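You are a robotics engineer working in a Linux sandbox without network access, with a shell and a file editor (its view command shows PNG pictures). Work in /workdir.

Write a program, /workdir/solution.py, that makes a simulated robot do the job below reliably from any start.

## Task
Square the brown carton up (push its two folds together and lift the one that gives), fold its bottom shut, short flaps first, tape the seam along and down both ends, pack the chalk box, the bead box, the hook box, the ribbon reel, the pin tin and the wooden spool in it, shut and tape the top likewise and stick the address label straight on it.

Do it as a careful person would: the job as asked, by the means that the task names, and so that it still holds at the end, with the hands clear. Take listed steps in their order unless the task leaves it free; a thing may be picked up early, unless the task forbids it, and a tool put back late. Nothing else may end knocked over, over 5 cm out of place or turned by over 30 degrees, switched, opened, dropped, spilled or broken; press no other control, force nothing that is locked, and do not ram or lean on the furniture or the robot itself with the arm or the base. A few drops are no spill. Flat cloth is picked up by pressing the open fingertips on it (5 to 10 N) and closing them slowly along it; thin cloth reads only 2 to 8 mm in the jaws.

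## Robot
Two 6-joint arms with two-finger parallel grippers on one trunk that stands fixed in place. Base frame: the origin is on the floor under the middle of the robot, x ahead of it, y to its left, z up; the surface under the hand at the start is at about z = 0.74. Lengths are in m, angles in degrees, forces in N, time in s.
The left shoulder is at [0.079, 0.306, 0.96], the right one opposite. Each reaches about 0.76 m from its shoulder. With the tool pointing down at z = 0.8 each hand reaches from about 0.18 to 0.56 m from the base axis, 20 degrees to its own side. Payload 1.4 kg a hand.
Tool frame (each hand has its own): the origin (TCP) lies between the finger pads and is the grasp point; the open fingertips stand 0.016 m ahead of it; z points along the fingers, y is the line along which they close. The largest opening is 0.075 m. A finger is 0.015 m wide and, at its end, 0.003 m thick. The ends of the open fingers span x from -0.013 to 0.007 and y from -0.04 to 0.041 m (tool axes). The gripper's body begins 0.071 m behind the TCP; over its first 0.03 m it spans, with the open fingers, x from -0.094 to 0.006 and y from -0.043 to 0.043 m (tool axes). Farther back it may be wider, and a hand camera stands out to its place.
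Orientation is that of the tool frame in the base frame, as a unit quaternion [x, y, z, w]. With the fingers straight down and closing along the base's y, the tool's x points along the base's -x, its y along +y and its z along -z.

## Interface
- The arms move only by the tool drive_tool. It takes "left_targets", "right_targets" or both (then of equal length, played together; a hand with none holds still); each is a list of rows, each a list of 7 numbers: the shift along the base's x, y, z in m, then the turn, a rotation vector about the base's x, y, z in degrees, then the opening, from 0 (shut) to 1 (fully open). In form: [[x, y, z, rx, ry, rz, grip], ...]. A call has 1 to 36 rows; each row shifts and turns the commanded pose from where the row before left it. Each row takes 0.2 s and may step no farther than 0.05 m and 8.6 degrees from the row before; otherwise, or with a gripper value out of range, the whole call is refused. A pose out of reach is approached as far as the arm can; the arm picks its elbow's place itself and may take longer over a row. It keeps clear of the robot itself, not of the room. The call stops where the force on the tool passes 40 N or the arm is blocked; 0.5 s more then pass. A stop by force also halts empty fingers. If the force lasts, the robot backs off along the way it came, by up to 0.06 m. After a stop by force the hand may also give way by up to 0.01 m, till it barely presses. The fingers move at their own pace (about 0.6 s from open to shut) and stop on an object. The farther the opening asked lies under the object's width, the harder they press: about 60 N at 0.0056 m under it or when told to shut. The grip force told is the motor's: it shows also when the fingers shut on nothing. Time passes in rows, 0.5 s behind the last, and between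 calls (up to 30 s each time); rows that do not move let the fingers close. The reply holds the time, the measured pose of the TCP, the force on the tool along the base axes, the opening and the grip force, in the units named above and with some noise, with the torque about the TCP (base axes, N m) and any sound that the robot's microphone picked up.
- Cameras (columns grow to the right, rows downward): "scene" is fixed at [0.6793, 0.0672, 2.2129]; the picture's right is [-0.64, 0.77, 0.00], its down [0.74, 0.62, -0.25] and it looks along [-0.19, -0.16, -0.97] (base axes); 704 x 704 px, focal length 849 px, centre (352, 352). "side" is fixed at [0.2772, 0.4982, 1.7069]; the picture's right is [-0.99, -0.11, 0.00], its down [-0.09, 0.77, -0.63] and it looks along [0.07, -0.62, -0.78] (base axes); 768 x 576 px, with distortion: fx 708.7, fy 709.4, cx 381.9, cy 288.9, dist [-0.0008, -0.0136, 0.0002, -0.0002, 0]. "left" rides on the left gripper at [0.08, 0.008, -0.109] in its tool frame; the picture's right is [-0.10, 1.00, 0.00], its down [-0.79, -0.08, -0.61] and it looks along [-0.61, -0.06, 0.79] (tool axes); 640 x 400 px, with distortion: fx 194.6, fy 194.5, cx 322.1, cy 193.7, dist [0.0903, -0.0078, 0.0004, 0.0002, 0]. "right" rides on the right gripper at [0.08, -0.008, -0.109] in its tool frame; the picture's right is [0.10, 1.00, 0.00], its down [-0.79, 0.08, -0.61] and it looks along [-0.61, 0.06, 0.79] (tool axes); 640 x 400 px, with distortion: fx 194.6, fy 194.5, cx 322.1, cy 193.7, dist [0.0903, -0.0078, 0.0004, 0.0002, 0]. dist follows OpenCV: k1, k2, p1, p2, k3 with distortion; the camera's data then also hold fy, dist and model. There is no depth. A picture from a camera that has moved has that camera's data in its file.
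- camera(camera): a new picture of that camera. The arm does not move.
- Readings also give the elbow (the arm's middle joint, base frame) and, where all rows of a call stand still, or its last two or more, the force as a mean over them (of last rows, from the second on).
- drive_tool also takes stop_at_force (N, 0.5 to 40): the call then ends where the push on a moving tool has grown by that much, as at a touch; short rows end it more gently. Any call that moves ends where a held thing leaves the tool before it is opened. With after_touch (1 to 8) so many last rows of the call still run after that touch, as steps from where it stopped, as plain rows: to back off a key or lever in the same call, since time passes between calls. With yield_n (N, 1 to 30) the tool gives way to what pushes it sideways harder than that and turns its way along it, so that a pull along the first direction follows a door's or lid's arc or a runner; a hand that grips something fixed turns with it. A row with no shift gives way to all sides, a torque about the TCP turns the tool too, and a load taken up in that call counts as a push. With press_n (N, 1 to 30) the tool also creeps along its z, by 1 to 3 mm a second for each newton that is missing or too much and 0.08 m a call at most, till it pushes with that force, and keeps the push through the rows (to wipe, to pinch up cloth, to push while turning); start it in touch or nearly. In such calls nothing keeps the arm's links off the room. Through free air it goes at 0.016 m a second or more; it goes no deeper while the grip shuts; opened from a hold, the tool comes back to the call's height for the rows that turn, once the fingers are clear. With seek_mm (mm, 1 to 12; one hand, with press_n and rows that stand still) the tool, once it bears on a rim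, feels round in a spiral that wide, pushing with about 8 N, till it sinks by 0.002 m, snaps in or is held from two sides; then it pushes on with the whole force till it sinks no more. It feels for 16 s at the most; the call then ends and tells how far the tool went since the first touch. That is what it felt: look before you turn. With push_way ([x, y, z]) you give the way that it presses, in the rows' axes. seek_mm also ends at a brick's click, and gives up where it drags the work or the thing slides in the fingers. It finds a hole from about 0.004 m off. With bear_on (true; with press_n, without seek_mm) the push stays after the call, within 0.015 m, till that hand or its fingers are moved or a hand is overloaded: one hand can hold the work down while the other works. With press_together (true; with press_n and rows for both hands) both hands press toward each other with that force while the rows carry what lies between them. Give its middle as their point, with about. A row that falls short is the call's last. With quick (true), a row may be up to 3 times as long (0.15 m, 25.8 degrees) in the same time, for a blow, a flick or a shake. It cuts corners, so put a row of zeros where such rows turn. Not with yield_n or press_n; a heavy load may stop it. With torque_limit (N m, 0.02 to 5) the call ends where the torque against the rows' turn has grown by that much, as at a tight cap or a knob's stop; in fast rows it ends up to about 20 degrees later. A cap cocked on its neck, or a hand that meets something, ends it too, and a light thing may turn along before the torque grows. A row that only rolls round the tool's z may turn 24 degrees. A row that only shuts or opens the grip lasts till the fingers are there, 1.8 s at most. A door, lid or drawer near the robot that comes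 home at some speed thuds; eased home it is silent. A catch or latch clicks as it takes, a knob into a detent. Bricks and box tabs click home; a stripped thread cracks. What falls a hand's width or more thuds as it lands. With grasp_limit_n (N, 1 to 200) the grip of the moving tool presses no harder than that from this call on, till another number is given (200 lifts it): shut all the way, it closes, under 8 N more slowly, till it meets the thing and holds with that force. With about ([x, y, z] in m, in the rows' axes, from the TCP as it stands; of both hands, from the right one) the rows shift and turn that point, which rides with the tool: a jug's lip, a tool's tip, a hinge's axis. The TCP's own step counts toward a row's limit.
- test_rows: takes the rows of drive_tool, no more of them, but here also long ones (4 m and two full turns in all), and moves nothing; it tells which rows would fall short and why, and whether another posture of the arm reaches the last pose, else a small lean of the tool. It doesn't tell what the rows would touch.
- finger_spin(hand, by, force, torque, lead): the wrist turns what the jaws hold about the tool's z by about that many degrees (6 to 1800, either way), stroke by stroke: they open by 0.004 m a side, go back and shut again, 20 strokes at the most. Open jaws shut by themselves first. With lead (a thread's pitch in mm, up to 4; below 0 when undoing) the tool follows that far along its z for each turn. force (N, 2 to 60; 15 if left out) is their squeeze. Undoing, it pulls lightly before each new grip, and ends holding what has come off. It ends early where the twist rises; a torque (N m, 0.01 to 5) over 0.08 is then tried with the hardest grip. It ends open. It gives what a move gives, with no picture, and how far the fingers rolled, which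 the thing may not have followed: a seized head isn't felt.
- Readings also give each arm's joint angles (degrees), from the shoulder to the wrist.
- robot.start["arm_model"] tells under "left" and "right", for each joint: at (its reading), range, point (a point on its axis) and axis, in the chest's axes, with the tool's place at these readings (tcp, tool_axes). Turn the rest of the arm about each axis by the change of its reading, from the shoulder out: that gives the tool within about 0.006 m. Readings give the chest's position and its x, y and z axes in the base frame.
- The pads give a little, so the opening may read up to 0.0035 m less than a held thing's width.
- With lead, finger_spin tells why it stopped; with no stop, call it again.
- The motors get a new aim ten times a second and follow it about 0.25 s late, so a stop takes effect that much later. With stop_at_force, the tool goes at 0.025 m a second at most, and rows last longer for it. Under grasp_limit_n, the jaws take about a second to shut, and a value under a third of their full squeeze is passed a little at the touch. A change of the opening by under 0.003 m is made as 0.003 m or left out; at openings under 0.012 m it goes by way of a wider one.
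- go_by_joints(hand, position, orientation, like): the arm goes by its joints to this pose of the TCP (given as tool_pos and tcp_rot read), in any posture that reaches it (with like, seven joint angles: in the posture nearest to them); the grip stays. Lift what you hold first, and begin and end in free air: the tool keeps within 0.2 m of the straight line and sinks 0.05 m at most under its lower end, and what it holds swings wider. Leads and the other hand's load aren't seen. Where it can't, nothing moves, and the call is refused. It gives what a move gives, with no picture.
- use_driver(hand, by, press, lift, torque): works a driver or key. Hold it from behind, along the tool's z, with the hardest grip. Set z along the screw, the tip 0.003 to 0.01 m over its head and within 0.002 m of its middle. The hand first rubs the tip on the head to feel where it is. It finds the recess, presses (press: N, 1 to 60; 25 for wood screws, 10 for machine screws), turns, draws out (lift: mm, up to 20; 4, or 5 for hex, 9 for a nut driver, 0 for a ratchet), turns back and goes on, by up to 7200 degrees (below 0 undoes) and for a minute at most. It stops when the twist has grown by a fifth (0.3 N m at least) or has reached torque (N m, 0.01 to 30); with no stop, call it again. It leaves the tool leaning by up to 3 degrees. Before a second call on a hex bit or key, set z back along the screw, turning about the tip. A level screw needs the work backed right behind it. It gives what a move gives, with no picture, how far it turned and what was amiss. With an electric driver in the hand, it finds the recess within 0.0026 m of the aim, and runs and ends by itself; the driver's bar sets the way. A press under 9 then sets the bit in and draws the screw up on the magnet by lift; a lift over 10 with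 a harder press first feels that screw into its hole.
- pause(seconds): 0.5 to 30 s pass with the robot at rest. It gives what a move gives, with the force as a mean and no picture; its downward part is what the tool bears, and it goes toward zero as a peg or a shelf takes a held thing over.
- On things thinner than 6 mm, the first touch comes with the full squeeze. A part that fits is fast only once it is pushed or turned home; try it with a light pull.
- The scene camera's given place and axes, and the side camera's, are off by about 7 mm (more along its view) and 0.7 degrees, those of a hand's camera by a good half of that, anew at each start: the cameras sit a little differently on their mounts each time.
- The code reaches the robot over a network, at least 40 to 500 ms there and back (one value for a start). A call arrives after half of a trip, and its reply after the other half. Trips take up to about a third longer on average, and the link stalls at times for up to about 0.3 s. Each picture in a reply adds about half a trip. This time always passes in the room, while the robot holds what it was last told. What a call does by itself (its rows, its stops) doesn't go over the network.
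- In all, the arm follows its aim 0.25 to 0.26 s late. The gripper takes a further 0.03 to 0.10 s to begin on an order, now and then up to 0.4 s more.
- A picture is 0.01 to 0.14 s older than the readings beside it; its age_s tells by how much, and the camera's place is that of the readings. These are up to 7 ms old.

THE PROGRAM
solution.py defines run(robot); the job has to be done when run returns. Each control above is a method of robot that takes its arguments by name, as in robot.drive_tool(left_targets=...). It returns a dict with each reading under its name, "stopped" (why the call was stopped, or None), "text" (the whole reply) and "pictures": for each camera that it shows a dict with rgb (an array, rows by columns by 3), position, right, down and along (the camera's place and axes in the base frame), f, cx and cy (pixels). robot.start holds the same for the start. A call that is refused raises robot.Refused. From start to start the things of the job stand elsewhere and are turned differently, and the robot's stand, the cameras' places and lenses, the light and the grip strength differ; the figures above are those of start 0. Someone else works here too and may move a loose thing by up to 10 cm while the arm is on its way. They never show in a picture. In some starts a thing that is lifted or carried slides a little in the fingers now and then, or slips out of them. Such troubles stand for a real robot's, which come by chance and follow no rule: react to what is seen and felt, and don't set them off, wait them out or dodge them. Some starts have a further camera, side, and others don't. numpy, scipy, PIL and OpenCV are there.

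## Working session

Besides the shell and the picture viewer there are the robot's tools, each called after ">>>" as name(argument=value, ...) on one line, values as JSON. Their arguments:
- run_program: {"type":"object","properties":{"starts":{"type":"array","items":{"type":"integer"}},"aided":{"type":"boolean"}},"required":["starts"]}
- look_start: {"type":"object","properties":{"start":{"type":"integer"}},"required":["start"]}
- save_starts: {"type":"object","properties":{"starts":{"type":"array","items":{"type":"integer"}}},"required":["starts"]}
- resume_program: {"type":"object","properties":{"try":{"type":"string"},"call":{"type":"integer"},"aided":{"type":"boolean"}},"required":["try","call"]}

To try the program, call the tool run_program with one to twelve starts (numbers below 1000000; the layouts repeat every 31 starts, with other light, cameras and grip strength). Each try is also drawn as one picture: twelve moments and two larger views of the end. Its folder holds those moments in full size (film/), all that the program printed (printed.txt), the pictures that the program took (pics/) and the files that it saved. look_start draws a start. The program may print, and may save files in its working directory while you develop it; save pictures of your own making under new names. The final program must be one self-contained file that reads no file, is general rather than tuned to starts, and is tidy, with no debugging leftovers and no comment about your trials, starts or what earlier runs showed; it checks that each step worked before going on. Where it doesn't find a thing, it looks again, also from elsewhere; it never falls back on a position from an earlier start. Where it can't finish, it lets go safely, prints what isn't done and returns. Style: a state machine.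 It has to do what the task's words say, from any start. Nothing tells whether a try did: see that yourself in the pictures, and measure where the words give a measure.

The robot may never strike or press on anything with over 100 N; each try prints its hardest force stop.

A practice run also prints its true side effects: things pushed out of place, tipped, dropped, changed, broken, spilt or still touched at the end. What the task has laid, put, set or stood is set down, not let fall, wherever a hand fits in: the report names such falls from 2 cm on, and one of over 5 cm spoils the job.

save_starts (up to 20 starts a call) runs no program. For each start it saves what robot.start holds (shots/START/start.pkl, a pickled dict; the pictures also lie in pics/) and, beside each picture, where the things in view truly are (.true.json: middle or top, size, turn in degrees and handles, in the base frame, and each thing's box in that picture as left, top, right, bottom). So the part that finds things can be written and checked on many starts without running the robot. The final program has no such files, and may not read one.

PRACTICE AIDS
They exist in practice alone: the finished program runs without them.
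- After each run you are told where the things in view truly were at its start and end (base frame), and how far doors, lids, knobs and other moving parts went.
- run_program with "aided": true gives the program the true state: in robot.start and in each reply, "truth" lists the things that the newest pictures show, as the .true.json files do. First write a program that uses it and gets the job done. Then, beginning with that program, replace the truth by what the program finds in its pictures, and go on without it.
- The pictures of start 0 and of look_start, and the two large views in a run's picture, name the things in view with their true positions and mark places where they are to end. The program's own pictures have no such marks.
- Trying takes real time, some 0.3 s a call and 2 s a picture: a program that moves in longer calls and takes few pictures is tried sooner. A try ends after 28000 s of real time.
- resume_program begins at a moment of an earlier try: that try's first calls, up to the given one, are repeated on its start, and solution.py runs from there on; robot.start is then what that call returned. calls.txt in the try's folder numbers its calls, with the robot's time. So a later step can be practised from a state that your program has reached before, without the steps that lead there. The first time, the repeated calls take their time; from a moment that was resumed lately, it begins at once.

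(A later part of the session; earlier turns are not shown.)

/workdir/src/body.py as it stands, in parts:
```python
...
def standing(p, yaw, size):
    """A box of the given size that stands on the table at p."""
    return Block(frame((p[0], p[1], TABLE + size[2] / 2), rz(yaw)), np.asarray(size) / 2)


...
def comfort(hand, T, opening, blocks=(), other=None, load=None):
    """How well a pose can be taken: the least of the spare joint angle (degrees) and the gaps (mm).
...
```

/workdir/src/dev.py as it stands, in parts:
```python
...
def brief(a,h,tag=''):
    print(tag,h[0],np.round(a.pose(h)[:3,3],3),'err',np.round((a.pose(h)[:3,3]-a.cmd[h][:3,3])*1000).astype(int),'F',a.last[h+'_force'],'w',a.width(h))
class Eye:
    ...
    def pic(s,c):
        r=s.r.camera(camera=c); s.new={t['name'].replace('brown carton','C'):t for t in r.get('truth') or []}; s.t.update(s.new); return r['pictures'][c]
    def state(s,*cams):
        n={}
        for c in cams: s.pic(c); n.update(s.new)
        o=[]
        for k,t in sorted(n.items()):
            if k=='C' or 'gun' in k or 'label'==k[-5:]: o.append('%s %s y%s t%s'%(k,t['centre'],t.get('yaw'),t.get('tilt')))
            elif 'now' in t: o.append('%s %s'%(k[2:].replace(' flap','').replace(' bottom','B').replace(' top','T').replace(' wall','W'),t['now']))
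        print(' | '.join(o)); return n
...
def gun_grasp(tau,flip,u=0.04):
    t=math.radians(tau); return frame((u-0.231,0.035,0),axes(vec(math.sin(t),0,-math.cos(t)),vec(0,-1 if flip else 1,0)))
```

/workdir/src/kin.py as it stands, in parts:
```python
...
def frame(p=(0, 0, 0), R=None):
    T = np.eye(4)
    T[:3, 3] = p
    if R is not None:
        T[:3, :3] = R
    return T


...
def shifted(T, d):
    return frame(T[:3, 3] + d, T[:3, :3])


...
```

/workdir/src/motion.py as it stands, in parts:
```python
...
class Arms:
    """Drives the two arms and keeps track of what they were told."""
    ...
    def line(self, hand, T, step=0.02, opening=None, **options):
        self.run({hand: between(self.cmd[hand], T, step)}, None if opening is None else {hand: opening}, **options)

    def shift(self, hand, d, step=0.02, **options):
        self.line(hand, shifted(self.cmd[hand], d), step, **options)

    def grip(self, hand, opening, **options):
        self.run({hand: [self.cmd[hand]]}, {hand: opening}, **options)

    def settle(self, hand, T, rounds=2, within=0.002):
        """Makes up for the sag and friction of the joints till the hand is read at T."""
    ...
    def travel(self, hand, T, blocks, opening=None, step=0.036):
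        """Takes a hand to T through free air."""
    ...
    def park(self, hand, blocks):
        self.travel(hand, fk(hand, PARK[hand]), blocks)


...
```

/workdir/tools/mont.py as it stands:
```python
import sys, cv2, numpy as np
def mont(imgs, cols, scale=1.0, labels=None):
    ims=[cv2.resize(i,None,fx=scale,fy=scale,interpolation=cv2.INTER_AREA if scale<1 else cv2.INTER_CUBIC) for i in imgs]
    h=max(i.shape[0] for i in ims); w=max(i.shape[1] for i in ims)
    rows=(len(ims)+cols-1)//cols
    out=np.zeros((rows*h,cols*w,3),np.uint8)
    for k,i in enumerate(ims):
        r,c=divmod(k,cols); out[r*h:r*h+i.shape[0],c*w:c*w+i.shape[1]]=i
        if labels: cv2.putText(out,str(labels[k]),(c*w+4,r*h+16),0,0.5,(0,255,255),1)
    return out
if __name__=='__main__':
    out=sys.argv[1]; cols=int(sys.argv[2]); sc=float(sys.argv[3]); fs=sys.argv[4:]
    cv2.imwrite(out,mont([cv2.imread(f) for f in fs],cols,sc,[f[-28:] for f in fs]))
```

```bash
cd /workdir; cat src/motion.py src/dev.py; cat tools/last.sh
```

```text
from body import *


# ---------------------------------------------------------------- moving the arms

OPEN = 0.075
PARK = {'left': vec(25, -12, 95, 70, 0, 0), 'right': vec(5, -25, 85, 70, 0, 0)}


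class Trouble(Exception):
    """A step did not go as it should."""


def between(A, B, step=0.03, turn_step=7.0):
    """Poses on the straight way from A to B, without A."""
    d, a = gap(A, B)
    n = max(1, math.ceil(max(d / step, a / turn_step) - 1e-6))
    return [blend(A, B, (i + 1) / n) for i in range(n)]


def by_joints(hand, qa, qb, step=0.036, turn_step=7.5):
    """Poses on the way from one set of joint angles to another, without the first."""
    n = max(1, int(np.abs(qb - qa).max() / turn_step))
    while True:
        poses = [fk(hand, qa + (qb - qa) * i / n) for i in range(n + 1)]
        steps = np.array([gap(a, b) for a, b in zip(poses, poses[1:])]).max(axis=0)
        over = max(steps[0] / step, steps[1] / turn_step)
        if over <= 1:
            return poses[1:]
        n = max(n + 1, int(n * over))


def other(hand):
    return HANDS[1 - HANDS.index(hand)]


class Arms:
    """Drives the two arms and keeps track of what they were told."""

    def __init__(self, robot):
        self.robot = robot
        self.last = robot.pause(seconds=0.5)
        self.cmd = {h: self.pose(h) for h in HANDS}
        self.opening = {h: min(OPEN, self.width(h)) for h in HANDS}
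        self.load = {h: None for h in HANDS}
        self.rng = np.random.default_rng(1)

    def pose(self, hand):
        return frame(self.last[hand + '_tool_pos'], Rot.from_quat(self.last[hand + '_tcp_rot']).as_matrix())

    def width(self, hand):
        return self.last[hand + '_grip_width']

    def force(self, hand):
        return np.array(self.last[hand + '_force'], float)

    def joints(self, hand):
        return joints_of(hand, self.last[hand + '_joint angles'])

    def shape(self, hand):
        balls = hand_balls(max(self.opening[hand], self.width(hand)))
        return balls if self.load[hand] is None else np.vstack([balls, self.load[hand]])

    def balls(self, hand):
        return arm_balls(hand, self.joints(hand), self.shape(hand))

    def play(self, paths, openings=None, **options):
        """Runs through the poses of one or both hands. Returns why it stopped early, or None."""
        n = max(len(p) for p in paths.values())
        paths = {h: [self.cmd[h]] + list(p) + [p[-1]] * (n - len(p)) for h, p in paths.items()}
        self.opening.update(openings or {})
        for i in range(0, n, 36):
            rows = {}
            for h, p in paths.items():
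                part = p[i:i + 37]
                rows[h + '_targets'] = [
                    [*map(float, B[:3, 3] - A[:3, 3]), *map(float, rotvec(B[:3, :3] @ A[:3, :3].T)),
                     float(np.clip(self.opening[h] / OPEN, 0, 1))] for A, B in zip(part, part[1:])]
            self.last = self.robot.drive_tool(**rows, **options)
            LOG(self.last)
            short = [line for line in self.last['text'].split('\n') if 'out of reach' in line]
            stop = self.last['stopped'] or (short and short[0])
            if stop:
                for h in paths:
                    self.cmd[h] = self.pose(h)
                return stop
            for h, p in paths.items():
                self.cmd[h] = p[min(i + 36, n)]
        return None

    def run(self, paths, openings=None, **options):
        stop = self.play(paths, openings, **options)
        if stop:
            raise Trouble(stop)

    def line(self, hand, T, step=0.02, opening=None, **options):
        self.run({hand: between(self.cmd[hand], T, step)}, None if opening is None else {hand: opening}, **options)

    def shift(self, hand, d, step=0.02, **options):
        self.line(hand, shifted(self.cmd[hand], d), step, **options)

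    def grip(self, hand, opening, **options):
        self.run({hand: [self.cmd[hand]]}, {hand: opening}, **options)

    def settle(self, hand, T, rounds=2, within=0.002):
        """Makes up for the sag and friction of the joints till the hand is read at T."""
        for _ in range(rounds):
            now = self.pose(hand)
            d, w = T[:3, 3] - now[:3, 3], rotvec(T[:3, :3] @ now[:3, :3].T)
            if np.linalg.norm(d) < within and np.linalg.norm(w) < 1.5:
                return
            R = Rot.from_rotvec(np.radians(0.7 * w)).as_matrix() @ self.cmd[hand][:3, :3]
            self.line(hand, frame(self.cmd[hand][:3, 3] + 0.8 * d, R), 0.006)

    def feel(self, hand, d, force=4.0):
        """Moves by d till something is touched. Tells whether anything was."""
        stop = self.play({hand: between(self.cmd[hand], shifted(self.cmd[hand], d), 0.003)}, stop_at_force=force)
        if stop and 'out of reach' in stop:
            raise Trouble(stop)
        return bool(stop)

    def route(self, hand, goal, blocks):
        """Joint angles on a clear way to the goal."""
        start, shape, beside = self.joints(hand), self.shape(hand), self.balls(other(hand))

        def room(q):
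            balls = arm_balls(hand, q, shape)
            return min(room_gap(balls, blocks), self_gap(balls), arms_gap(balls, beside) - 0.015)

        ends = [(q, room(q)) for q in (start, goal)]
        weights = vec(1, 1, 0.8, 0.5, 0.4, 0.25)

        def far(a, b):
            return np.linalg.norm((a - b) * weights)

        def clear(a, b):
            n = int(far(a, b) / 2.0) + 1
            for i in sorted(range(1, n + 1), key=lambda k: -(k & -k)):
                q = a + (b - a) * i / n
                if room(q) < min([0.035] + [min(g, 0.035) - 0.004 + 0.001 * far(q, e) for e, g in ends]):
                    return False
            return True

        if clear(start, goal):
            return [start, goal]
        low, high = Q_LOW + 8, Q_HIGH - 8
        low[2] = 30
        trees = [[(start, None)], [(goal, None)]]

        def trace(tree, i):
            return [] if i is None else trace(tree, tree[i][1]) + [tree[i][0]]

        for k in range(1500):
            tree, opposite = trees[k % 2], trees[1 - k % 2]
            i = self.rng.integers(len(tree)) if k > 60 else 0
            q = tree[i][0] + self.rng.normal(size=6) * vec(12, 10, 14, 16, 18, 25) * self.rng.uniform(0.3, 1.6)
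            q = np.clip(q + vec(0, -9, -3, 0, 0, 0), low, high)
            if not clear(tree[i][0], q):
                continue
            tree.append((q, i))
            for j in np.argsort([far(q, node[0]) for node in opposite])[:2]:
                if clear(q, opposite[j][0]):
                    way = trace(tree, len(tree) - 1) + trace(opposite, j)[::-1]
                    way = way[::-1] if k % 2 else way
                    short = [way.pop(0)]
                    while way:
                        m = next((m for m in range(len(way) - 1, 0, -1) if clear(short[-1], way[m])), 0)
                        short.append(way[m])
                        way = way[m + 1:]
                    return short
        raise Trouble('no clear way for the %s arm' % hand)

    def travel(self, hand, T, blocks, opening=None, step=0.036):
        """Takes a hand to T through free air."""
        if margin(hand, T) < 0:
            raise Trouble('a pose is out of the reach of the %s arm' % hand)
        if opening is not None:
            self.opening[hand] = opening
        way = self.route(hand, ik(hand, T), blocks)
        poses = between(self.cmd[hand], fk(hand, way[0]), step)[:-1]
        for a, b in zip(way, way[1:]):
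            poses += by_joints(hand, a, b, step, 7.0 * step / 0.036)
        path = [self.cmd[hand]]
        for P in poses + [T]:
            path += between(path[-1], P, 0.045, 8.2)
        self.run({hand: path[1:]})

    def park(self, hand, blocks):
        self.travel(hand, fk(hand, PARK[hand]), blocks)


def LOG(reply):
    open('log.txt', 'a').write(reply['text'] + '\n\n')
from motion import *
TIP=vec(0,0,0.016)
def aim(az,pitch): return rz(az)@vec(math.cos(math.radians(pitch)),0,-math.sin(math.radians(pitch)))
def brief(a,h,tag=''):
    print(tag,h[0],np.round(a.pose(h)[:3,3],3),'err',np.round((a.pose(h)[:3,3]-a.cmd[h][:3,3])*1000).astype(int),'F',a.last[h+'_force'],'w',a.width(h))
class Eye:
    def __init__(s,robot): s.r=robot; s.t={}
    def pic(s,c):
        r=s.r.camera(camera=c); s.new={t['name'].replace('brown carton','C'):t for t in r.get('truth') or []}; s.t.update(s.new); return r['pictures'][c]
    def state(s,*cams):
        n={}
        for c in cams: s.pic(c); n.update(s.new)
        o=[]
        for k,t in sorted(n.items()):
            if k=='C' or 'gun' in k or 'label'==k[-5:]: o.append('%s %s y%s t%s'%(k,t['centre'],t.get('yaw'),t.get('tilt')))
            elif 'now' in t: o.append('%s %s'%(k[2:].replace(' flap','').replace(' bottom','B').replace(' top','T').replace(' wall','W'),t['now']))
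        print(' | '.join(o)); return n
def gun_pose(p,s,beta):
    u=-(s*math.cos(math.radians(beta))+UP*math.sin(math.radians(beta))); v=-s*math.sin(math.radians(beta))+UP*math.cos(math.radians(beta))
    return frame(p,np.column_stack([u,v,np.cross(u,v)]))
def gun_grasp(tau,flip,u=0.04):
    t=math.radians(tau); return frame((u-0.231,0.035,0),axes(vec(math.sin(t),0,-math.cos(t)),vec(0,-1 if flip else 1,0)))
#!/bin/bash
# montage of the last run's pictures: last.sh cols scale [grep pattern] [tail n]
cd /workdir; rm -f v/a.png; d=${D:-$(ls -d runs/* | sort -V | tail -1)}; echo $d
python3 tools/mont.py v/a.png $1 $2 $(ls $d/pics/*.png | sort -V | grep -v /000_ | grep -E "${3:-.}" | tail -${4:-100})
```

View /workdir/start0/pics/000_scene.png

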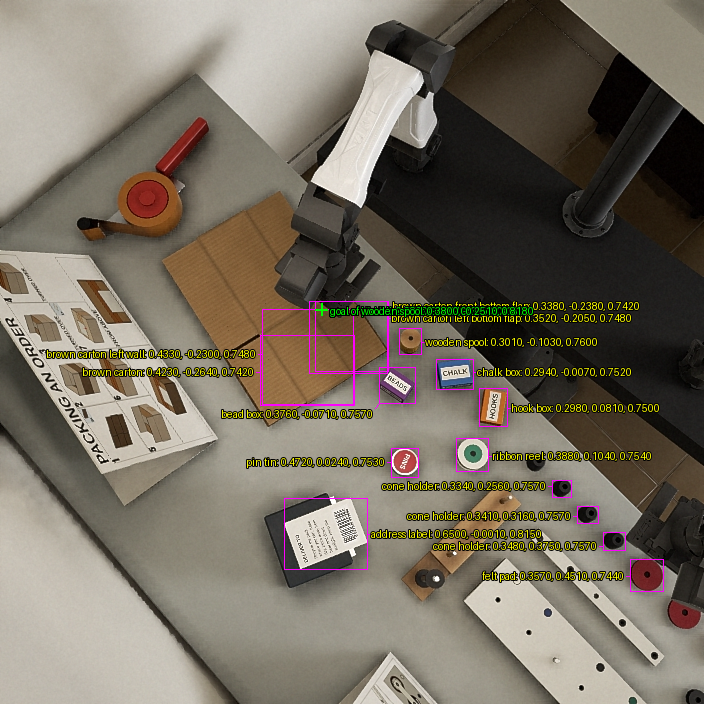

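View /workdir/start0/pics/000_side.png

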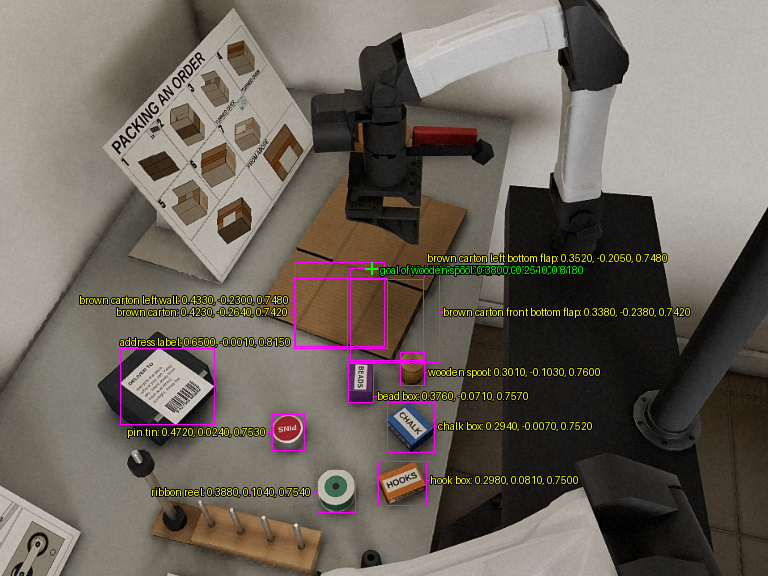

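```bash
cd /workdir; cat solution.py; cat src/dev0.py; cat tools/ortho.py tools/tab.py; python3 tools/tab.py 2>/dev/null | head -40; ls runs/026_start16 runs/026_start16/*
```

```text
import sys; sys.path.insert(0,'/workdir/src')
from dev0 import *
def run(robot):
    b=Bot(robot)
    e=rz(-86)@vec(1,0,0); f=np.cross(UP,e); c=vec(0.446,-0.112,0.74)
    mv(b,'left',-0.008*UP)
    T0=b.cmd['right']; B=vec(0,0,0)
    def see(tag):
        b.pic('right'); print(tag,[(t['name'][13:],t.get('now'),t.get('tilt')) for t in b.truth if 'wall' in t['name'] or t['name']=='brown carton'][:2])
    def to(ths,r=0.15): b.play({'right':[shifted(T0,arc(B,e,th,r)-arc(B,e,91)) for th in ths]})
    at=91
    for top in (120,130,140):
        to(range(at,top+1,3)); see(top)
        to(range(top,104,-3)); at=105
        if top==120:
            to(range(105,60,-3)); at=63; see('back at 63')
        if top==130:
            to(range(105,70,-3)); at=72; see('back at 72')
    to(range(105,70,-3));see('back at 72')
    mv(b,'right',0.03*e+0.03*UP); see('free')
from kin import *
import json
class Bot:
    def __init__(s, robot):
        s.r=robot; s.last=robot.start
        if 'left_tool_pos' not in s.last: s.last=robot.pause(seconds=0.5)
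        s.cmd={h:s.pose(h) for h in HANDS}
        s.grip={h:min(1,max(0,s.last[h+'_grip_width']/0.075)) for h in HANDS}
        s.n=0
    def pose(s,h): return frame(s.last[h+'_tool_pos'],Rot.from_quat(s.last[h+'_tcp_rot']).as_matrix())
    def q(s,h): return joints_of(h,s.last[h+'_joint angles'])
    def play(s,paths,grips=None,**kw):
        n=max(len(p) for p in paths.values())
        rows={}
        for h,p in paths.items():
            p=list(p)+[p[-1]]*(n-len(p)); prev=s.cmd[h]; rows[h]=[]
            g=(grips or {}).get(h,s.grip[h]); s.grip[h]=g
            for T in p:
                rows[h].append([*map(float,T[:3,3]-prev[:3,3]),*map(float,rotvec(T[:3,:3]@prev[:3,:3].T)),float(g)]); prev=T
        for i in range(0,n,36):
            r=s.r.drive_tool(**{h+'_targets':rows[h][i:i+36] for h in rows},**kw); s.last=r
            open('log.txt','a').write(r['text']+'\n\n')
            short=[l for l in r['text'].split('\n') if 'out of reach' in l]
            if short: raise RuntimeError(short)
            if r['stopped']:
                print('STOP',r['stopped'][:28],r['stopped'][33:60] if 'changed' not in r['stopped'] else '',end=' ')
                for h in rows: s.cmd[h]=s.pose(h)
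                return False
        for h,p in paths.items(): s.cmd[h]=p[-1]
        return True
    def line(s,A,B,v=0.03,w=7):
        d,a=gap(A,B); n=max(1,int(math.ceil(max(d/v,a/w)-1e-6)))
        return [blend(A,B,(i+1)/n) for i in range(n)]
    def jline(s,h,A,B,v=0.035,w=7):
        qa,qb=ik(h,A),ik(h,B); n=1
        while True:
            P=[fk(h,qa+(qb-qa)*i/n) for i in range(n+1)]
            if all(gap(a,b)[0]<=v and gap(a,b)[1]<=w for a,b in zip(P,P[1:])): return P[1:]
            n+=1
    def go(s,h,T,v=0.03,w=7,grip=None,**kw):
        m=margin(h,T)
        if m<0: raise RuntimeError(('MARGIN',h,m,ik(h,T)))
        return s.play({h:s.line(s.cmd[h],T,v,w)},{h:grip} if grip is not None else None,**kw)
    def jgo(s,h,T,grip=None,**kw):
        m=margin(h,T)
        if m<0: raise RuntimeError(('MARGIN',h,m,ik(h,T)))
        return s.play({h:s.jline(h,s.cmd[h],T)},{h:grip} if grip is not None else None,**kw)
    def set(s,h,g,**kw): return s.play({h:[s.cmd[h]]},{h:g},**kw)
    def pic(s,c):
        r=s.r.camera(camera=c); s.truth=r.get('truth'); return r['pictures'][c]
    def show(s,tag='',hands=HANDS):
        for h in hands:
            e=s.pose(h)[:3,3]-s.cmd[h][:3,3]
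            print(tag,h,'t',s.last['time_s'],'p',np.round(s.pose(h)[:3,3],4),'err mm',np.round(e*1000,1),'deg',np.round(rotvec(s.pose(h)[:3,:3]@s.cmd[h][:3,:3].T),1),'F',s.last[h+'_force'],'T',s.last[h+'_torque'],'w',s.last[h+'_grip_width'],'q',np.round(s.q(h)))
CAM={'left':(vec(0.08,0.008,-0.109),vec(-0.10,1,0),vec(-0.61,-0.06,0.79)),'right':(vec(0.08,-0.008,-0.109),vec(0.10,1,0),vec(-0.61,0.06,0.79))}
def look(h,target,eye,tilt=0,rolls=range(-180,180,10)):
    """tool pose with camera at eye, target seen 'tilt' degrees above picture centre"""
    p,r,a=CAM[h]; Rc=axes(a,r)
    d=unit(np.asarray(target)-eye); best=None
    y0=unit(np.cross(d,[0.3,0.1,1]))
    for ro in rolls:
        R=axes(d,turn(d,ro)@y0)@ry(-tilt)@Rc.T
        T=frame(eye-R@p,R); m=min(margin(h,T),15)
        ch=chain(h,ik(h,T)) if m>-80 else None
        if ch is None: continue
        sc=m+100*min(T[2,3],0.86)*3
        if best is None or sc>best[0]: best=(sc,T,m)
    return best[1],best[2]
def truth(b,pat='carton'):
    for t in b.truth or []:
        if pat in t['name']:
            print('   ',t['name'].replace('brown carton','C'),t.get('centre',t.get('top')),t.get('now',''),t.get('yaw',''),t.get('tilt',''),end=';')
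    print()

def best(h,p,z,y):
    return max((frame(p,axes(z,s*y)) for s in (1,-1)),key=lambda T:margin(h,T))
def servo(b,h,T,n=3):
    for i in range(n):
        b.go(h,shifted(b.cmd[h],T[:3,3]-b.pose(h)[:3,3]))
def up(h,T,a=12):
    q=ik(h,T).copy(); q[1]-=a; return fk(h,q)
def brief(b,h,tag=''):
    print(tag,h[0],np.round(b.pose(h)[:3,3],4),np.round(b.pose(h)[:3,2],2),b.last[h+'_force'],end=' ')
TIP=vec(0,0,0.016)
def tipped(p,R): return frame(np.asarray(p)-R@TIP,R)

def walls(b):
    print(' | '.join(t['name'].replace('brown carton','C').replace(' flap','').replace('bottom','b').replace('top','t')+' '+str(t.get('now',''))+(' %s y%s t%s'%(t['centre'],t.get('yaw'),t.get('tilt')) if t['name']=='brown carton' else '') for t in b.truth or [] if 'carton' in t['name'] and 'inside' not in t['name']))
def aim(az,pitch): return rz(az)@vec(math.cos(math.radians(pitch)),0,-math.sin(math.radians(pitch)))
def lowfinger(h,p,z,w=0.075):
    """pose with fingers closing in the vertical plane, the lower fingertip at p"""
    c=[]
    for s in (1,-1):
        R=axes(z,s*UP); c.append(frame(p-R@vec(0,-s*(w/2+0.0015),0.016),R))
    return max(c,key=lambda T:margin(h,T))
def touch(b,h,d=None,f=4):
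    b.go(h,shifted(b.cmd[h],-0.05*UP if d is None else d),v=0.003,stop_at_force=f); brief(b,h,'touch'); print(); return b.pose(h)
def mv(b,h,d,v=0.005,**kw):
    b.go(h,shifted(b.cmd[h],d),v=v,**kw); brief(b,h); print()
def carton(b,cam='scene'):
    b.pic(cam); t=[t for t in b.truth if t['name']=='brown carton'][0]
    e=rz(t['yaw'])@vec(1,0,0); return vec(*t['centre'][:2],0.74),e,np.cross(UP,e)
def tiptool(h,p,z,y): return best(h,np.asarray(p)-0.016*unit(z),z,y)
def arc(B,e,th,r=0.15): return B+r*(math.cos(math.radians(th))*e+math.sin(math.radians(th))*UP)
def gun_pose(p,s,beta):
    u=-(s*math.cos(math.radians(beta))+UP*math.sin(math.radians(beta))); v=-s*math.sin(math.radians(beta))+UP*math.cos(math.radians(beta))
    return frame(p,np.column_stack([u,v,np.cross(u,v)]))
def gun_grasp(tau,u=0.04):
    t=math.radians(tau); return frame((u-0.231,0.035,0),axes(vec(math.sin(t),0,-math.cos(t)),vec(0,1,0)))
import pickle, numpy as np, cv2, sys, json
sys.path.insert(0,'/workdir/tools')
from mont import mont
def project(pic,P):
    P=np.asarray(P,float); d=P-np.asarray(pic['position'])
    z=d@np.asarray(pic['along']); x=d@np.asarray(pic['right'])/z; y=d@np.asarray(pic['down'])/z
    if 'dist' in pic:
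        k1,k2,p1,p2,k3=pic['dist']; r2=x*x+y*y; f=1+k1*r2+k2*r2*r2+k3*r2**3
        x,y=x*f+2*p1*x*y+p2*(r2+2*x*x), y*f+p1*(r2+2*y*y)+2*p2*x*y
        bad=(r2>6)|(z<=0.005); x=np.where(bad,1e3,x)
    return np.stack([pic['cx']+pic['f']*x,pic['cy']+pic.get('fy',pic['f'])*y],-1)
def ortho(pic,z=0.74,x=(0.1,1.0),y=(-0.85,0.5),res=0.002):
    xs=np.arange(x[1],x[0],-res); ys=np.arange(y[1],y[0],-res)
    X,Y=np.meshgrid(xs,ys,indexing='ij')
    uv=project(pic,np.stack([X,Y,np.full_like(X,z)],-1)).astype(np.float32)
    return cv2.remap(pic['rgb'],uv[...,0]-0.5,uv[...,1]-0.5,cv2.INTER_CUBIC)
def loadpic(path):
    p=json.load(open(path.replace('.png','.json'))); p['rgb']=cv2.imread(path)[...,::-1].copy()
    for k in ('position','right','down','along'): p[k]=np.array(p[k])
    return p
if __name__=='__main__':
    ims=[];lab=[]
    for s in map(int,sys.argv[2:]):
        st=pickle.load(open(f'shots/{s}/start.pkl','rb'))
        o=ortho(st['pictures']['scene'],res=0.0025)[...,::-1].copy()
        for yy in (0.306,-0.306,0):
            cv2.circle(o,(int((0.5-yy)/0.0025),int((1.0-0.1)/0.0025)-3),4,(0,255,0),-1)
        for xx in (0.3,0.5,0.7): cv2.line(o,(0,int((1-xx)/0.0025)),(12,int((1-xx)/0.0025)),(0,255,0),1)
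        ims.append(o); lab.append(s)
    cv2.imwrite(sys.argv[1],mont(ims,3,1,lab))
import json,pickle,glob,numpy as np
names=set()
for s in range(31):
    st=pickle.load(open(f'shots/{s}/start.pkl','rb'))
    T={}
    for f in glob.glob(f'shots/{s}/pics/*.true.json'):
        for t in json.load(open(f))['things']: T[t['name']]=t; names.add(t['name'])
    c=T.get('brown carton'); l=T.get('address label')
    print(s, 'side' in st['pictures'], 'carton',c and (c['centre'],c['size'],c['yaw']), 'label', l and (l['centre'],l['yaw']), 'L',st['left_tool_pos'],'R',st['right_tool_pos'], 'cam',st['pictures']['scene']['position'], st['pictures']['scene']['f'])
    for n,t in T.items():
        if 'tape' in n or 'gun' in n: print('    ',t)
print(names)
0 True carton ([0.423, -0.264, 0.742], [0.22, 0.101, 0.004], -107.0) label ([0.65, -0.001, 0.815], -119.0) L [0.299, 0.3931, 0.9525] R [0.3141, -0.2396, 0.9553] cam [0.6793 0.0672 2.2129] 849.3
1 True carton ([0.524, -0.201, 0.742], [0.22, 0.101, 0.004], -98.0) label ([0.739, 0.013, 0.815], -92.0) L [0.2838, 0.4232, 0.9547] R [0.3428, -0.1959, 0.9758] cam [0.5648 0.2363 1.8979] 704.2
2 True carton ([0.518, -0.082, 0.742], [0.22, 0.101, 0.004], -93.0) label ([0.641, 0.16, 0.815], -82.0) L [0.3501, 0.1824, 0.9567] R [0.3224, -0.0915, 0.9556] cam [ 0.3753 -0.3306  1.7957] 582.2
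3 True carton ([0.465, -0.066, 0.742], [0.22, 0.101, 0.004], -91.0) label ([0.651, 0.18, 0.815], -91.0) L [0.3401, 0.2018, 0.9556] R [0.3161, -0.1109, 0.9556] cam [0.6619 0.1311 1.77  ] 733.8
4 True carton ([0.462, -0.152, 0.742], [0.22, 0.101, 0.004], -56.0) label ([0.665, 0.027, 0.815], -64.0) L [0.2764, 0.4362, 1.0065] R [0.288, -0.1694, 1.0131] cam [0.1213 0.2265 1.8692] 787.7
5 True carton ([0.447, -0.19, 0.742], [0.22, 0.101, 0.004], -91.0) label ([0.657, 0.072, 0.815], -93.0) L [0.2824, 0.4261, 0.9534] R [0.291, -0.1627, 1.0149] cam [ 0.5801 -0.0905  1.8436] 632.4
6 True carton None label ([0.687, 0.207, 0.815], -105.0) L [0.2876, 0.1686, 0.9945] R [0.3091, -0.1236, 0.9561] cam [0.5712 0.1    1.8005] 537.6
7 True carton ([0.423, -0.133, 0.742], [0.22, 0.101, 0.004], -100.0) label ([0.507, 0.119, 0.815], -94.0) L [0.32, 0.0942, 0.956] R [0.3026, -0.1407, 0.9881] cam [0.3165 0.1193 1.7458] 728.7
8 True carton ([0.489, -0.214, 0.742], [0.22, 0.101, 0.004], -65.0) label ([0.72, 0.041, 0.815], -102.0) L [0.2859, 0.4219, 1.0076] R [0.3454, -0.1912, 0.9559] cam [ 0.7308 -0.0699  1.8484] 673.7
9 True carton ([0.542, -0.178, 0.742], [0.22, 0.101, 0.004], -88.0) label ([0.678, 0.103, 0.815], -85.0) L [0.2782, 0.4392, 0.9549] R [0.3548, -0.1723, 0.9561] cam [0.7177 0.0469 1.8289] 701.8
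10 True carton ([0.452, -0.231, 0.742], [0.22, 0.101, 0.004], -116.0) label ([0.655, 0.078, 0.815], -94.0) L [0.2915, 0.4178, 0.954] R [0.3254, -0.2237, 0.9772] cam [ 0.4735 -0.019   1.8727] 594.9
11 True carton ([0.495, -0.043, 0.742], [0.22, 0.101, 0.004], -114.0) label ([0.619, 0.213, 0.815], -87.0) L [0.2343, 0.4894, 0.9812] R [0.2698, -0.0425, 0.9557] cam [ 0.2626 -0.0816  1.8199] 828.3
12 True carton ([0.429, -0.177, 0.742], [0.22, 0.101, 0.004], -89.0) label ([0.661, 0.133, 0.815], -88.0) L [0.3541, 0.4845, 0.9543] R [0.3017, -0.1423, 1.0106] cam [0.6205 0.0212 1.8336] 563.3
13 True carton ([0.478, -0.051, 0.742], [0.22, 0.101, 0.004], -93.0) label ([0.649, 0.136, 0.815], -81.0) L [0.3558, 0.2457, 0.9557] R [0.2682, -0.0499, 0.9558] cam [ 0.2113 -0.2691  1.6937] 630.5
14 True carton ([0.514, -0.075, 0.742], [0.22, 0.101, 0.004], -82.0) label ([0.716, 0.092, 0.815], -84.0) L [0.254, 0.4659, 1.0198] R [0.3211, -0.0949, 0.9557] cam [0.1681 0.2841 2.1476] 960.1
15 True carton ([0.347, -0.28, 0.742], [0.22, 0.101, 0.004], -114.0) label ([0.594, -0.018, 0.815], -96.0) L [0.3071, 0.3745, 0.9535] R [0.3522, -0.3826, 0.9557] cam [0.021  0.2284 2.1638] 967.1
16 True carton ([0.431, -0.122, 0.742], [0.22, 0.101, 0.004], -86.0) label ([0.594, 0.14, 0.815], -86.0) L [0.3124, 0.1186, 0.9558] R [0.3049, -0.1371, 0.9556] cam [0.6005 0.107  2.1598] 858.1
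17 True carton ([0.498, -0.207, 0.742], [0.22, 0.101, 0.004], -97.0) label ([0.755, 0.067, 0.815], -95.0) L [0.2842, 0.4292, 0.9999] R [0.3205, -0.2302, 1.0086] cam [0.2966 0.182  1.8292] 849.6
18 True carton ([0.494, -0.138, 0.742], [0.22, 0.101, 0.004], -66.0) label ([0.641, 0.184, 0.815], -79.0) L [0.3504, 0.1833, 0.9559] R [0.2608, -0.0784, 1.0099] cam [-0.0573 -0.2324  2.0905] 967.1
19 True carton ([0.406, -0.128, 0.742], [0.22, 0.101, 0.004], -87.0) label ([0.575, 0.129, 0.815], -87.0) L [0.308, 0.1327, 0.9797] R [0.3759, -0.191, 0.9559] cam [ 0.2681 -0.1955  1.7762] 698.1
20 True carton ([0.434, -0.304, 0.742], [0.22, 0.101, 0.004], -83.0) label ([0.571, 0.02, 0.815], -90.0) L [0.2723, 0.0305, 0.9557] R [0.2582, -0.2982, 1.0116] cam [ 0.6231 -0.2101  1.7796] 725.7
21 True carton ([0.502, -0.206, 0.742], [0.22, 0.101, 0.004], -112.0) label ([0.681, 0.094, 0.815], -77.0) L [0.2832, 0.4278, 0.954] R [0.3655, -0.2068, 0.9557] cam [ 0.6858 -0.2364  1.8164] 667.7
22 True carton ([0.388, -0.175, 0.742], [0.22, 0.101, 0.004], -74.0) label ([0.577, 0.097, 0.815], -84.0) L [0.2832, 0.429, 0.9556] R [0.3293, -0.2174, 0.9554] cam [-0.0079  0.0873  1.7751] 965.1
23 True carton ([0.438, -0.199, 0.742], [0.22, 0.101, 0.004], -82.0) label ([0.579, 0.086, 0.815], -91.0) L [0.2878, 0.4206, 0.9551] R [0.2919, -0.1613, 1.0039] cam [ 0.5299 -0.0719  1.8539] 649.7
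24 True carton None label ([0.707, 0.122, 0.815], -127.0) L [0.3455, 0.193, 0.9554] R [0.3268, -0.0774, 0.9561] cam [0.7709 0.0229 1.7742] 559.1
25 True carton ([0.489, -0.055, 0.742], [0.22, 0.101, 0.004], -66.0) label ([0.632, 0.291, 0.815], -55.0) L [0.2845, 0.1768, 1.0227] R [0.3253, -0.0743, 0.9562] cam [0.3376 0.1965 1.7253] 696.9
26 True carton ([0.514, -0.123, 0.742], [0.22, 0.101, 0.004], -71.0) label ([0.646, 0.175, 0.815], -88.0) L [0.32, 0.0962, 0.9557] R [0.3157, -0.1082, 0.9559] cam [ 0.6298 -0.0816  2.114 ] 966.2
27 True carton ([0.375, -0.284, 0.742], [0.22, 0.101, 0.004], -80.0) label ([0.486, -0.062, 0.815], -85.0) L [0.3062, 0.3804, 0.9532] R [0.2888, -0.2698, 0.9552] cam [0.1623 0.0644 1.9003] 717.6
28 True carton ([0.476, -0.207, 0.742], [0.22, 0.101, 0.004], -66.0) label ([0.676, 0.03, 0.815], -79.0) L [0.2923, 0.4151, 1.0149] R [0.2894, -0.1656, 1.0169] cam [0.2665 0.1416 1.8389] 534.4
29 True carton ([0.469, -0.207, 0.742], [0.22, 0.101, 0.004], -95.0) label ([0.668, 0.028, 0.815], -95.0) L [0.2885, 0.4181, 0.953] R [0.3362, -0.2063, 0.9555] cam [ 0.6522 -0.0239  1.8882] 662.0
30 True carton ([0.396, 0.016, 0.742], [0.22, 0.101, 0.004], -75.0) label ([0.534, 0.233, 0.815], -78.0) L [0.3294, 0.2181, 0.9557] R [0.2681, -0.0568, 1.009] cam [0.1775 0.3096 1.7808] 625.5
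{'label feeder', 'brown carton front bottom flap', 'brown carton left top flap', 'brown carton left wall', 'brown carton front top flap', 'brown carton back top flap', 'bead box', 'hook box', 'wooden spool', 'chalk box', 'brown carton back bottom flap', 'brown carton back wall', 'brown carton right bottom flap', 'thread guide bar', 'ribbon reel', 'brown carton', 'brown carton inside', 'address label', 'felt pad', 'rod block', 'cone holder', 'spool rod', 'brown carton left bottom flap', 'pin tin'}
runs/026_start16/calls.txt
runs/026_start16/film.png
runs/026_start16/log.txt
runs/026_start16/printed.txt
runs/026_start16/solution.py

runs/026_start16:
calls.txt
film
film.png
log.txt
pics
printed.txt
solution.py

runs/026_start16/film:
00_53s.png
01_59s.png
02_59s.png
03_66s.png
04_72s.png
05_78s.png
06_78s.png
07_84s.png
08_90s.png
09_97s.png
10_97s.png
11_100s.png

runs/026_start16/pics:
057_right.json
057_right.png
061_right.json
061_right.png
064_right.json
064_right.png
068_right.json
068_right.png
071_right.json
071_right.png
075_right.json
075_right.png
077_right.json
077_right.png
```

```bash
cd /workdir; cat > v/t1.py <<'E'
import sys; sys.path.insert(0,'src')
from dev import *
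def lying(hp,yaw): # frame at roller centre
    return frame(vec(hp[0],hp[1],0.769)+rz(yaw)@vec(0.231,-0.035,0),rz(yaw))
for hp in [(0.396,-0.559),(0.36,-0.5),(0.33,-0.42),(0.45,-0.5)]:
  for tau in (0,15,30,45):
    print(hp,tau,'nat',[int(comfort('right',lying(hp,y)@gun_grasp(tau,0),0.05)) for y in range(-20,100,15)],'flip',[int(comfort('right',lying(hp,y)@gun_grasp(tau,1),0.05)) for y in range(10,140,15)], 'flip-',[int(comfort('right',lying(hp,y)@gun_grasp(tau,1),0.05)) for y in range(-60,-140,-15)])
E
python3 v/t1.py; grep -h -i "gun" runs/026_start16/printed.txt | head -3; ls v | head -80
```

```text
(0.396, -0.559) 0 nat [25, 28, 31, 35, 39, 36, 21, 5] flip [-43, 1, 16, 31, 43, 43, 43, 43, 43] flip- [-69, -54, -39, 5, 20, 35]
(0.396, -0.559) 15 nat [54, 53, 51, 49, 46, 30, 15, -30] flip [-40, 5, 21, 37, 36, 30, 24, 21, 18] flip- [-67, -51, -35, 10, 26, 40]
(0.396, -0.559) 30 nat [65, 65, 65, 58, 41, 24, 7, -39] flip [-39, 8, 26, 38, 25, 13, 2, -38, -120] flip- [-67, -50, -33, 14, 31, 34]
(0.396, -0.559) 45 nat [27, 27, 27, 27, 27, 15, -33, -49] flip [-40, 9, 9, 9, 9, -44, -120, -120, -120] flip- [-70, -53, -34, 9, 9, 9]
(0.36, -0.5) 0 nat [40, 41, 43, 46, 48, 42, 27, 12] flip [-47, -32, 12, 27, 42, 52, 52, 52, 52] flip- [-65, -50, -35, 9, 24, 39]
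(0.36, -0.5) 15 nat [64, 63, 62, 59, 50, 35, 20, 4] flip [-43, 2, 18, 34, 48, 42, 38, 34, 32] flip- [-62, -46, -30, 16, 31, 46]
(0.36, -0.5) 30 nat [52, 53, 55, 57, 45, 28, 11, -35] flip [-41, 6, 24, 38, 38, 30, 21, 15, 11] flip- [-62, -44, 3, 21, 38, 38]
(0.36, -0.5) 45 nat [27, 27, 27, 27, 27, 19, -30, -46] flip [-42, 8, 9, 9, 9, 9, 3, -35, -41] flip- [-64, -45, 4, 9, 9, 9]
(0.33, -0.42) 0 nat [50, 51, 52, 53, 55, 53, 40, 25] flip [-57, -42, 2, 17, 32, 47, 47, 47, 47] flip- [-55, -40, 4, 19, 34, 47]
(0.33, -0.42) 15 nat [52, 52, 51, 50, 49, 46, 31, 16] flip [-53, -36, 9, 25, 41, 53, 49, 46, 43] flip- [-51, -34, 12, 27, 43, 53]
(0.33, -0.42) 30 nat [35, 36, 37, 39, 41, 39, 22, 5] flip [-50, -32, 16, 33, 38, 38, 37, 31, 26] flip- [-48, 0, 18, 35, 38, 38]
(0.33, -0.42) 45 nat [21, 22, 25, 27, 27, 27, 10, -37] flip [-51, -30, 9, 9, 9, 9, 9, 9, 9] flip- [-48, 2, 9, 9, 9, 9]
(0.45, -0.5) 0 nat [16, 21, 24, 28, 33, 37, 31, 16] flip [-54, -39, 5, 20, 35, 41, 40, 40, 40] flip- [-58, -43, 1, 16, 31, 41]
(0.45, -0.5) 15 nat [51, 51, 50, 48, 46, 41, 25, 10] flip [-51, -35, 10, 26, 38, 31, 25, 20, 16] flip- [-56, -40, 5, 21, 37, 33]
(0.45, -0.5) 30 nat [65, 65, 65, 64, 53, 36, 19, 2] flip [-51, -34, 13, 31, 32, 18, 4, -120, -120] flip- [-56, -39, 8, 26, 36, 22]
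(0.45, -0.5) 45 nat [27, 27, 27, 27, 27, 27, 9, -38] flip [-54, -35, 9, 9, 9, -32, -120, -120, -120] flip- [-59, -40, 9, 9, 9, 5]
a.png
b.png
c.png
t1.py
views.pkl
```

```bash
cd /workdir; cat >> src/dev.py <<'E'
def lying(hp,yaw): return frame(vec(hp[0],hp[1],0.769)+rz(yaw)@vec(0.231,-0.035,0),rz(yaw))
def gun_truth(t): return (vec(*t['centre'])+rz(t['yaw'])@vec(-0.0937,-0.0165,0))[:2],t['yaw']
E
cat > solution.py <<'E'
import sys; sys.path.insert(0,'/workdir/src')
from dev import *
def run(robot):
    a=Arms(robot); eye=Eye(robot); h='right'
    a.park('left',[])
    G=lying((0.396,-0.5587),14); T=G@gun_grasp(20,0,0.05)
    a.travel(h,shifted(T,-0.08*T[:3,2]),[],0.06); a.settle(h,shifted(T,-0.08*T[:3,2]))
    eye.state('right'); print(eye.t.get('red tape gun'))
    a.line(h,T); a.settle(h,T); brief(a,h); eye.pic(h)
    a.grip(h,0); brief(a,h,'grip')
    a.shift(h,0.035*UP,0.01); brief(a,h,'up'); eye.state('right','side')
    G2=lying((0.396,-0.5587),52); T2=G2@gun_grasp(20,0,0.05)
    a.line(h,shifted(T2,0.035*UP)); eye.state('right')
    a.line(h,T2,0.005); brief(a,h,'down')
    a.grip(h,0.06); a.shift(h,-0.09*T2[:3,2]); eye.state('right')
    G3=lying(*gun_truth(eye.t['red tape gun'])); T=G3@gun_grasp(25,1,0.04)
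    a.travel(h,shifted(T,-0.09*T[:3,2]),[standing(G3[:3,3],0,(0.5,0.5,0.05))]); eye.state('right')
    a.line(h,T); a.settle(h,T); brief(a,h); eye.pic(h)
    a.grip(h,0); brief(a,h,'grip')
    a.shift(h,0.06*UP,0.01); brief(a,h,'up'); eye.state('right','side'); print(eye.t.get('red tape gun'))
E
echo
```

```text
(no output)
```

>>> run_program(starts=[16], aided=true)

```text
start 16: the program crashed; ended at 30 s after 18 calls; force stops 0; side effects: none; picture: runs/027_start16/film.png
truly, at the start (base frame, m): brown carton middle [0.431, -0.122, 0.742], turned -86.0 degrees; chalk box middle [0.266, 0.022, 0.752], turned -166.0 degrees; brown carton inside top [0.387, -0.125, 0.818], turned -86.0 degrees; bead box middle [0.279, 0.111, 0.757], turned 15.0 degrees; hook box middle [0.496, 0.079, 0.75], turned 34.0 degrees; ribbon reel middle [0.31, 0.235, 0.754], turned 18.0 degrees; pin tin middle [0.382, 0.17, 0.753], turned -86.0 degrees; wooden spool middle [0.418, 0.228, 0.76], turned -174.0 degrees; address label middle [0.594, 0.14, 0.815], turned -86.0 degrees; brown carton left bottom flap middle [0.344, -0.093, 0.748], turned to 0.0 degrees (shut 90.0, open 0.0); brown carton front bottom flap middle [0.343, -0.128, 0.742], turned to 0.0 degrees (shut 90.0, open 0.0); spool rod middle [0.377, 0.305, 0.794], turned -86.0 degrees; brown carton left wall middle [0.429, -0.087, 0.748], turned to 2.0 degrees (shut 90.0, open 0.0); brown carton back bottom flap middle [0.353, -0.278, 0.751], turned to 0.0 degrees (shut 90.0, open 0.0); cone holder middle [0.284, 0.294, 0.757], turned -86.0 degrees; spool rod middle [0.418, 0.308, 0.794], turned -86.0 degrees
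truly, at the end (base frame, m): brown carton middle [0.431, -0.12, 0.742], turned -86.0 degrees; chalk box middle [0.266, 0.022, 0.752], turned -166.0 degrees; brown carton inside top [0.387, -0.124, 0.818], turned -86.0 degrees; bead box middle [0.279, 0.111, 0.757], turned 15.0 degrees; hook box middle [0.496, 0.079, 0.75], turned 34.0 degrees; ribbon reel middle [0.31, 0.235, 0.754], turned 18.0 degrees; pin tin middle [0.382, 0.17, 0.753], turned -86.0 degrees; wooden spool middle [0.418, 0.228, 0.76], turned -174.0 degrees; address label middle [0.594, 0.14, 0.815], turned -86.0 degrees; red tape gun middle [0.439, -0.467, 0.769], turned 52.0 degrees; brown carton right bottom flap middle [0.36, -0.311, 0.744], turned to -0.0 degrees (shut 90.0, open 0.0); brown carton back wall middle [0.442, -0.27, 0.751], turned to 178.0 degrees (shut 90.0, open 0.0); brown carton back bottom flap middle [0.354, -0.276, 0.751], turned to 0.0 degrees (shut 90.0, open 0.0); brown carton back top flap middle [0.531, -0.263, 0.751], turned to 0.0 degrees (shut 90.0, open 0.0); spool rod middle [0.377, 0.305, 0.794], turned -86.0 degrees; cone holder middle [0.276, 0.413, 0.757], turned -86.0 degrees
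truly, parts that move: brown carton left bottom flap turns from 90 (shut) to 0 (open) degrees: 0 at the start, 0 to 0 on the way, 0 at the end; brown carton front bottom flap turns from 90 (shut) to 0 (open) degrees: 0 at the start, 0 to 0 on the way, 0 at the end; brown carton left wall turns from 90 (shut) to 0 (open) degrees: 2 at the start, 2 to 2 on the way, 2 at the end; brown carton back bottom flap turns from 90 (shut) to 0 (open) degrees: 0 at the start, 0 to 0 on the way, 0 at the end; brown carton back wall turns from 90 (shut) to 0 (open) degrees: 178 at the start, 178 to 178 on the way, 178 at the end; brown carton left top flap turns from 90 (shut) to 0 (open) degrees: 0 at the start, 0 to 0 on the way, 0 at the end; brown carton back top flap turns from 90 (shut) to 0 (open) degrees: 0 at the start, 0 to 0 on the way, 0 at the end; brown carton right wall turns from 90 (shut) to 0 (open) degrees: 2 at the start, 2 to 2 on the way, 2 at the end
C [0.431, -0.122, 0.742] y-86.0 t0 | backB 0.0 | backW 178.0 | rightB -0.0 | rightT -0.0 | rightW 2.0 | address label [0.594, 0.14, 0.815] y-86.0 t0 | red tape gun [0.483, -0.52, 0.769] y14.0 t0
{'name': 'red tape gun', 'centre': [0.483, -0.52, 0.769], 'size': [0.307, 0.125, 0.058], 'yaw': 14.0, 'tilt': 0, 'foot_top_z': [0.74, 0.798], 'handles': [[0.397, -0.56, 0.769]]}
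 r [ 0.443 -0.546  0.77 ] err [-2  2  3] F [-1.8, 0.1, 2.9] w 0.06
grip r [ 0.445 -0.548  0.77 ] err [ 0 -1  2] F [-1.1, -0.5, 5.2] w 0.0218
up r [ 0.439 -0.546  0.796] err [-7  1 -6] F [0.0, -0.6, -5.3] w 0.0218
C [0.431, -0.122, 0.742] y-86.0 t0 | backB 0.0 | backT 0.0 | backW 178.0 | rightB -0.0 | rightT -0.0 | rightW 2.0 | address label [0.594, 0.14, 0.815] y-86.0 t0 | red tape gun [0.479, -0.511, 0.794] y15.0 t3
C [0.431, -0.122, 0.742] y-86.0 t0 | backB 0.0 | backT 0.0 | backW 178.0 | rightB -0.0 | rightW 2.0 | address label [0.594, 0.14, 0.815] y-86.0 t0 | red tape gun [0.439, -0.472, 0.801] y52.0 t3
down r [ 0.424 -0.523  0.768] err [-3 -4 -1] F [-1.7, 0.0, 0.0] w 0.0218
C [0.431, -0.12, 0.742] y-86.0 t0 | backB 0.0 | backT 0.0 | backW 178.0 | rightB -0.0 | address label [0.594, 0.14, 0.815] y-86.0 t0 | red tape gun [0.439, -0.467, 0.769] y52.0 t0
Traceback (most recent call last):
  File "solution.py", line 17, in run
    a.travel(h,shifted(T,-0.09*T[:3,2]),[standing(G3[:3,3],0,(0.5,0.5,0.05))]); eye.state('right')
    ~~~~~~~~^^^^^^^^^^^^^^^^^^^^^^^^^^^^^^^^^^^^^^^^^^^^^^^^^^^^^^^^^^^^^^^^^^
  File "/workdir/src/motion.py", line 186, in travel
    self.run({hand: path[1:]})
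    ~~~~~~~~^^^^^^^^^^^^^^^^^^
  File "/workdir/src/motion.py", line 94, in run
    raise Trouble(stop)
motion.Trouble: stopped in row 29 (right hand): the arm was blocked (forearm on something outside); the commanded pose is now the measured one
```

```bash
cd /workdir; tools/last.sh 3 0.6
```

```text
runs/027_start16
```

View /workdir/v/a.png

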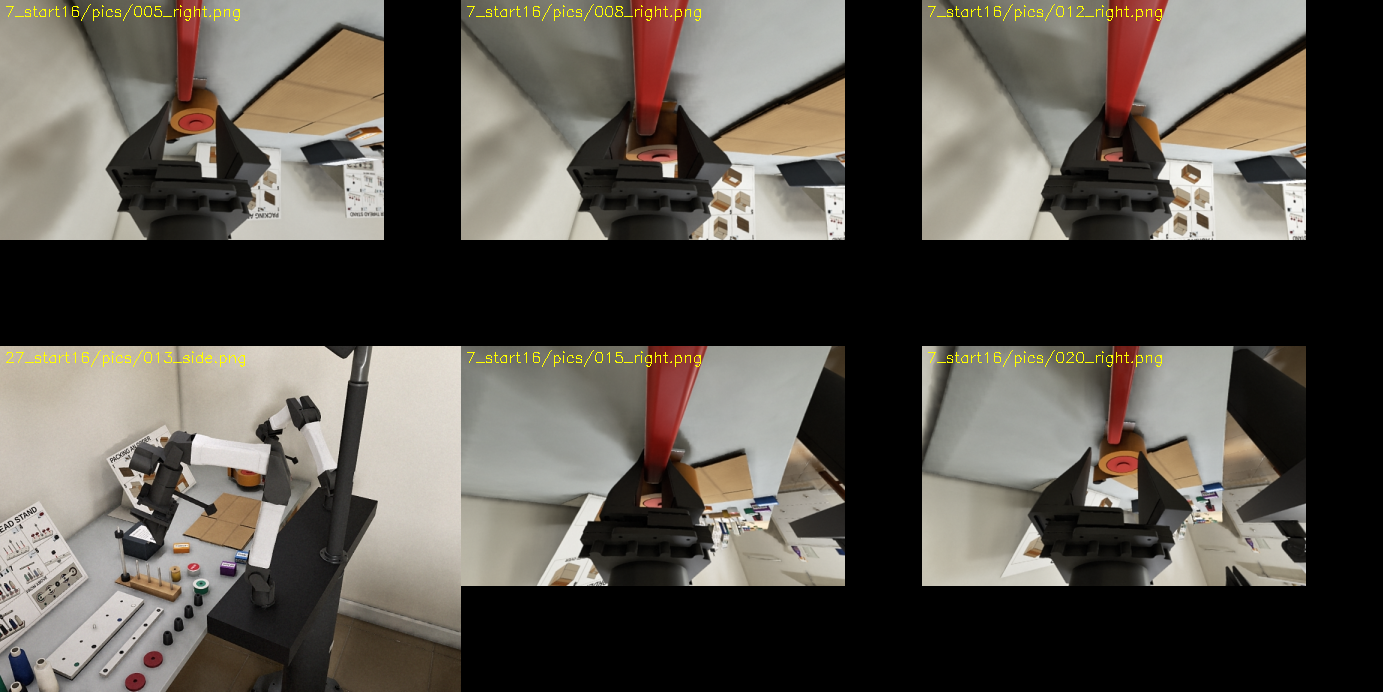

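```bash
cd /workdir; tail -30 runs/027_start16/log.txt | grep -E "right|stopped"; ls runs/027_start16/film; cat runs/027_start16/calls.txt | cut -c1-100; python3 tools/ortho.py v/b.png 16 0 30 15 11 20; python3 tools/mont.py v/a.png 2 0.8 $(ls runs/027_start16/film/*|tail -2)
```

```text
right_elbow: [0.205, -0.409, 1.1691]
right joints allow a turn about the tool's z of: [210.0, -20.0]
right_tool_pos: [0.4078, -0.511, 0.87]
right_tcp_rot: [0.855, 0.462, 0.194, -0.13]
right_force: [-0.1, 8.1, 4.3]
right_torque: [0.09, 0.13, 0.0]
right_grip_width: 0.06
right_grasp_force: 0.0
right_joint angles: [-46.9, 42.8, 0.0, 80.0, 66.7, 64.5, 74.2]
right_elbow: [0.1959, -0.446, 1.1539]
right joints allow a turn about the tool's z of: [40.0, -200.0]
the right forearm leant on something, up to 44 N
stopped in row 29 (right hand): the arm was blocked (forearm on something outside); the commanded pose is now the measured one
00_0s.png
01_0s.png
02_8s.png
03_8s.png
04_14s.png
05_14s.png
06_20s.png
07_20s.png
08_29s.png
09_29s.png
10_30s.png
11_30s.png
1 1.2 s pause
2 4.2 s drive_tool
3 8.1 s drive_tool
4 8.4 s camera
5 10.1 s drive_tool
6 11.1 s drive_tool
7 11.3 s camera
8 12.6 s drive_tool
9 14.2 s drive_tool
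10 14.4 s camera
11 14.8 s camera
12 16.9 s drive_tool
13 17.2 s camera
14 19.5 s drive_tool
15 20.7 s drive_tool
16 22.4 s drive_tool
17 22.7 s camera
18 29.4 s drive_tool
```

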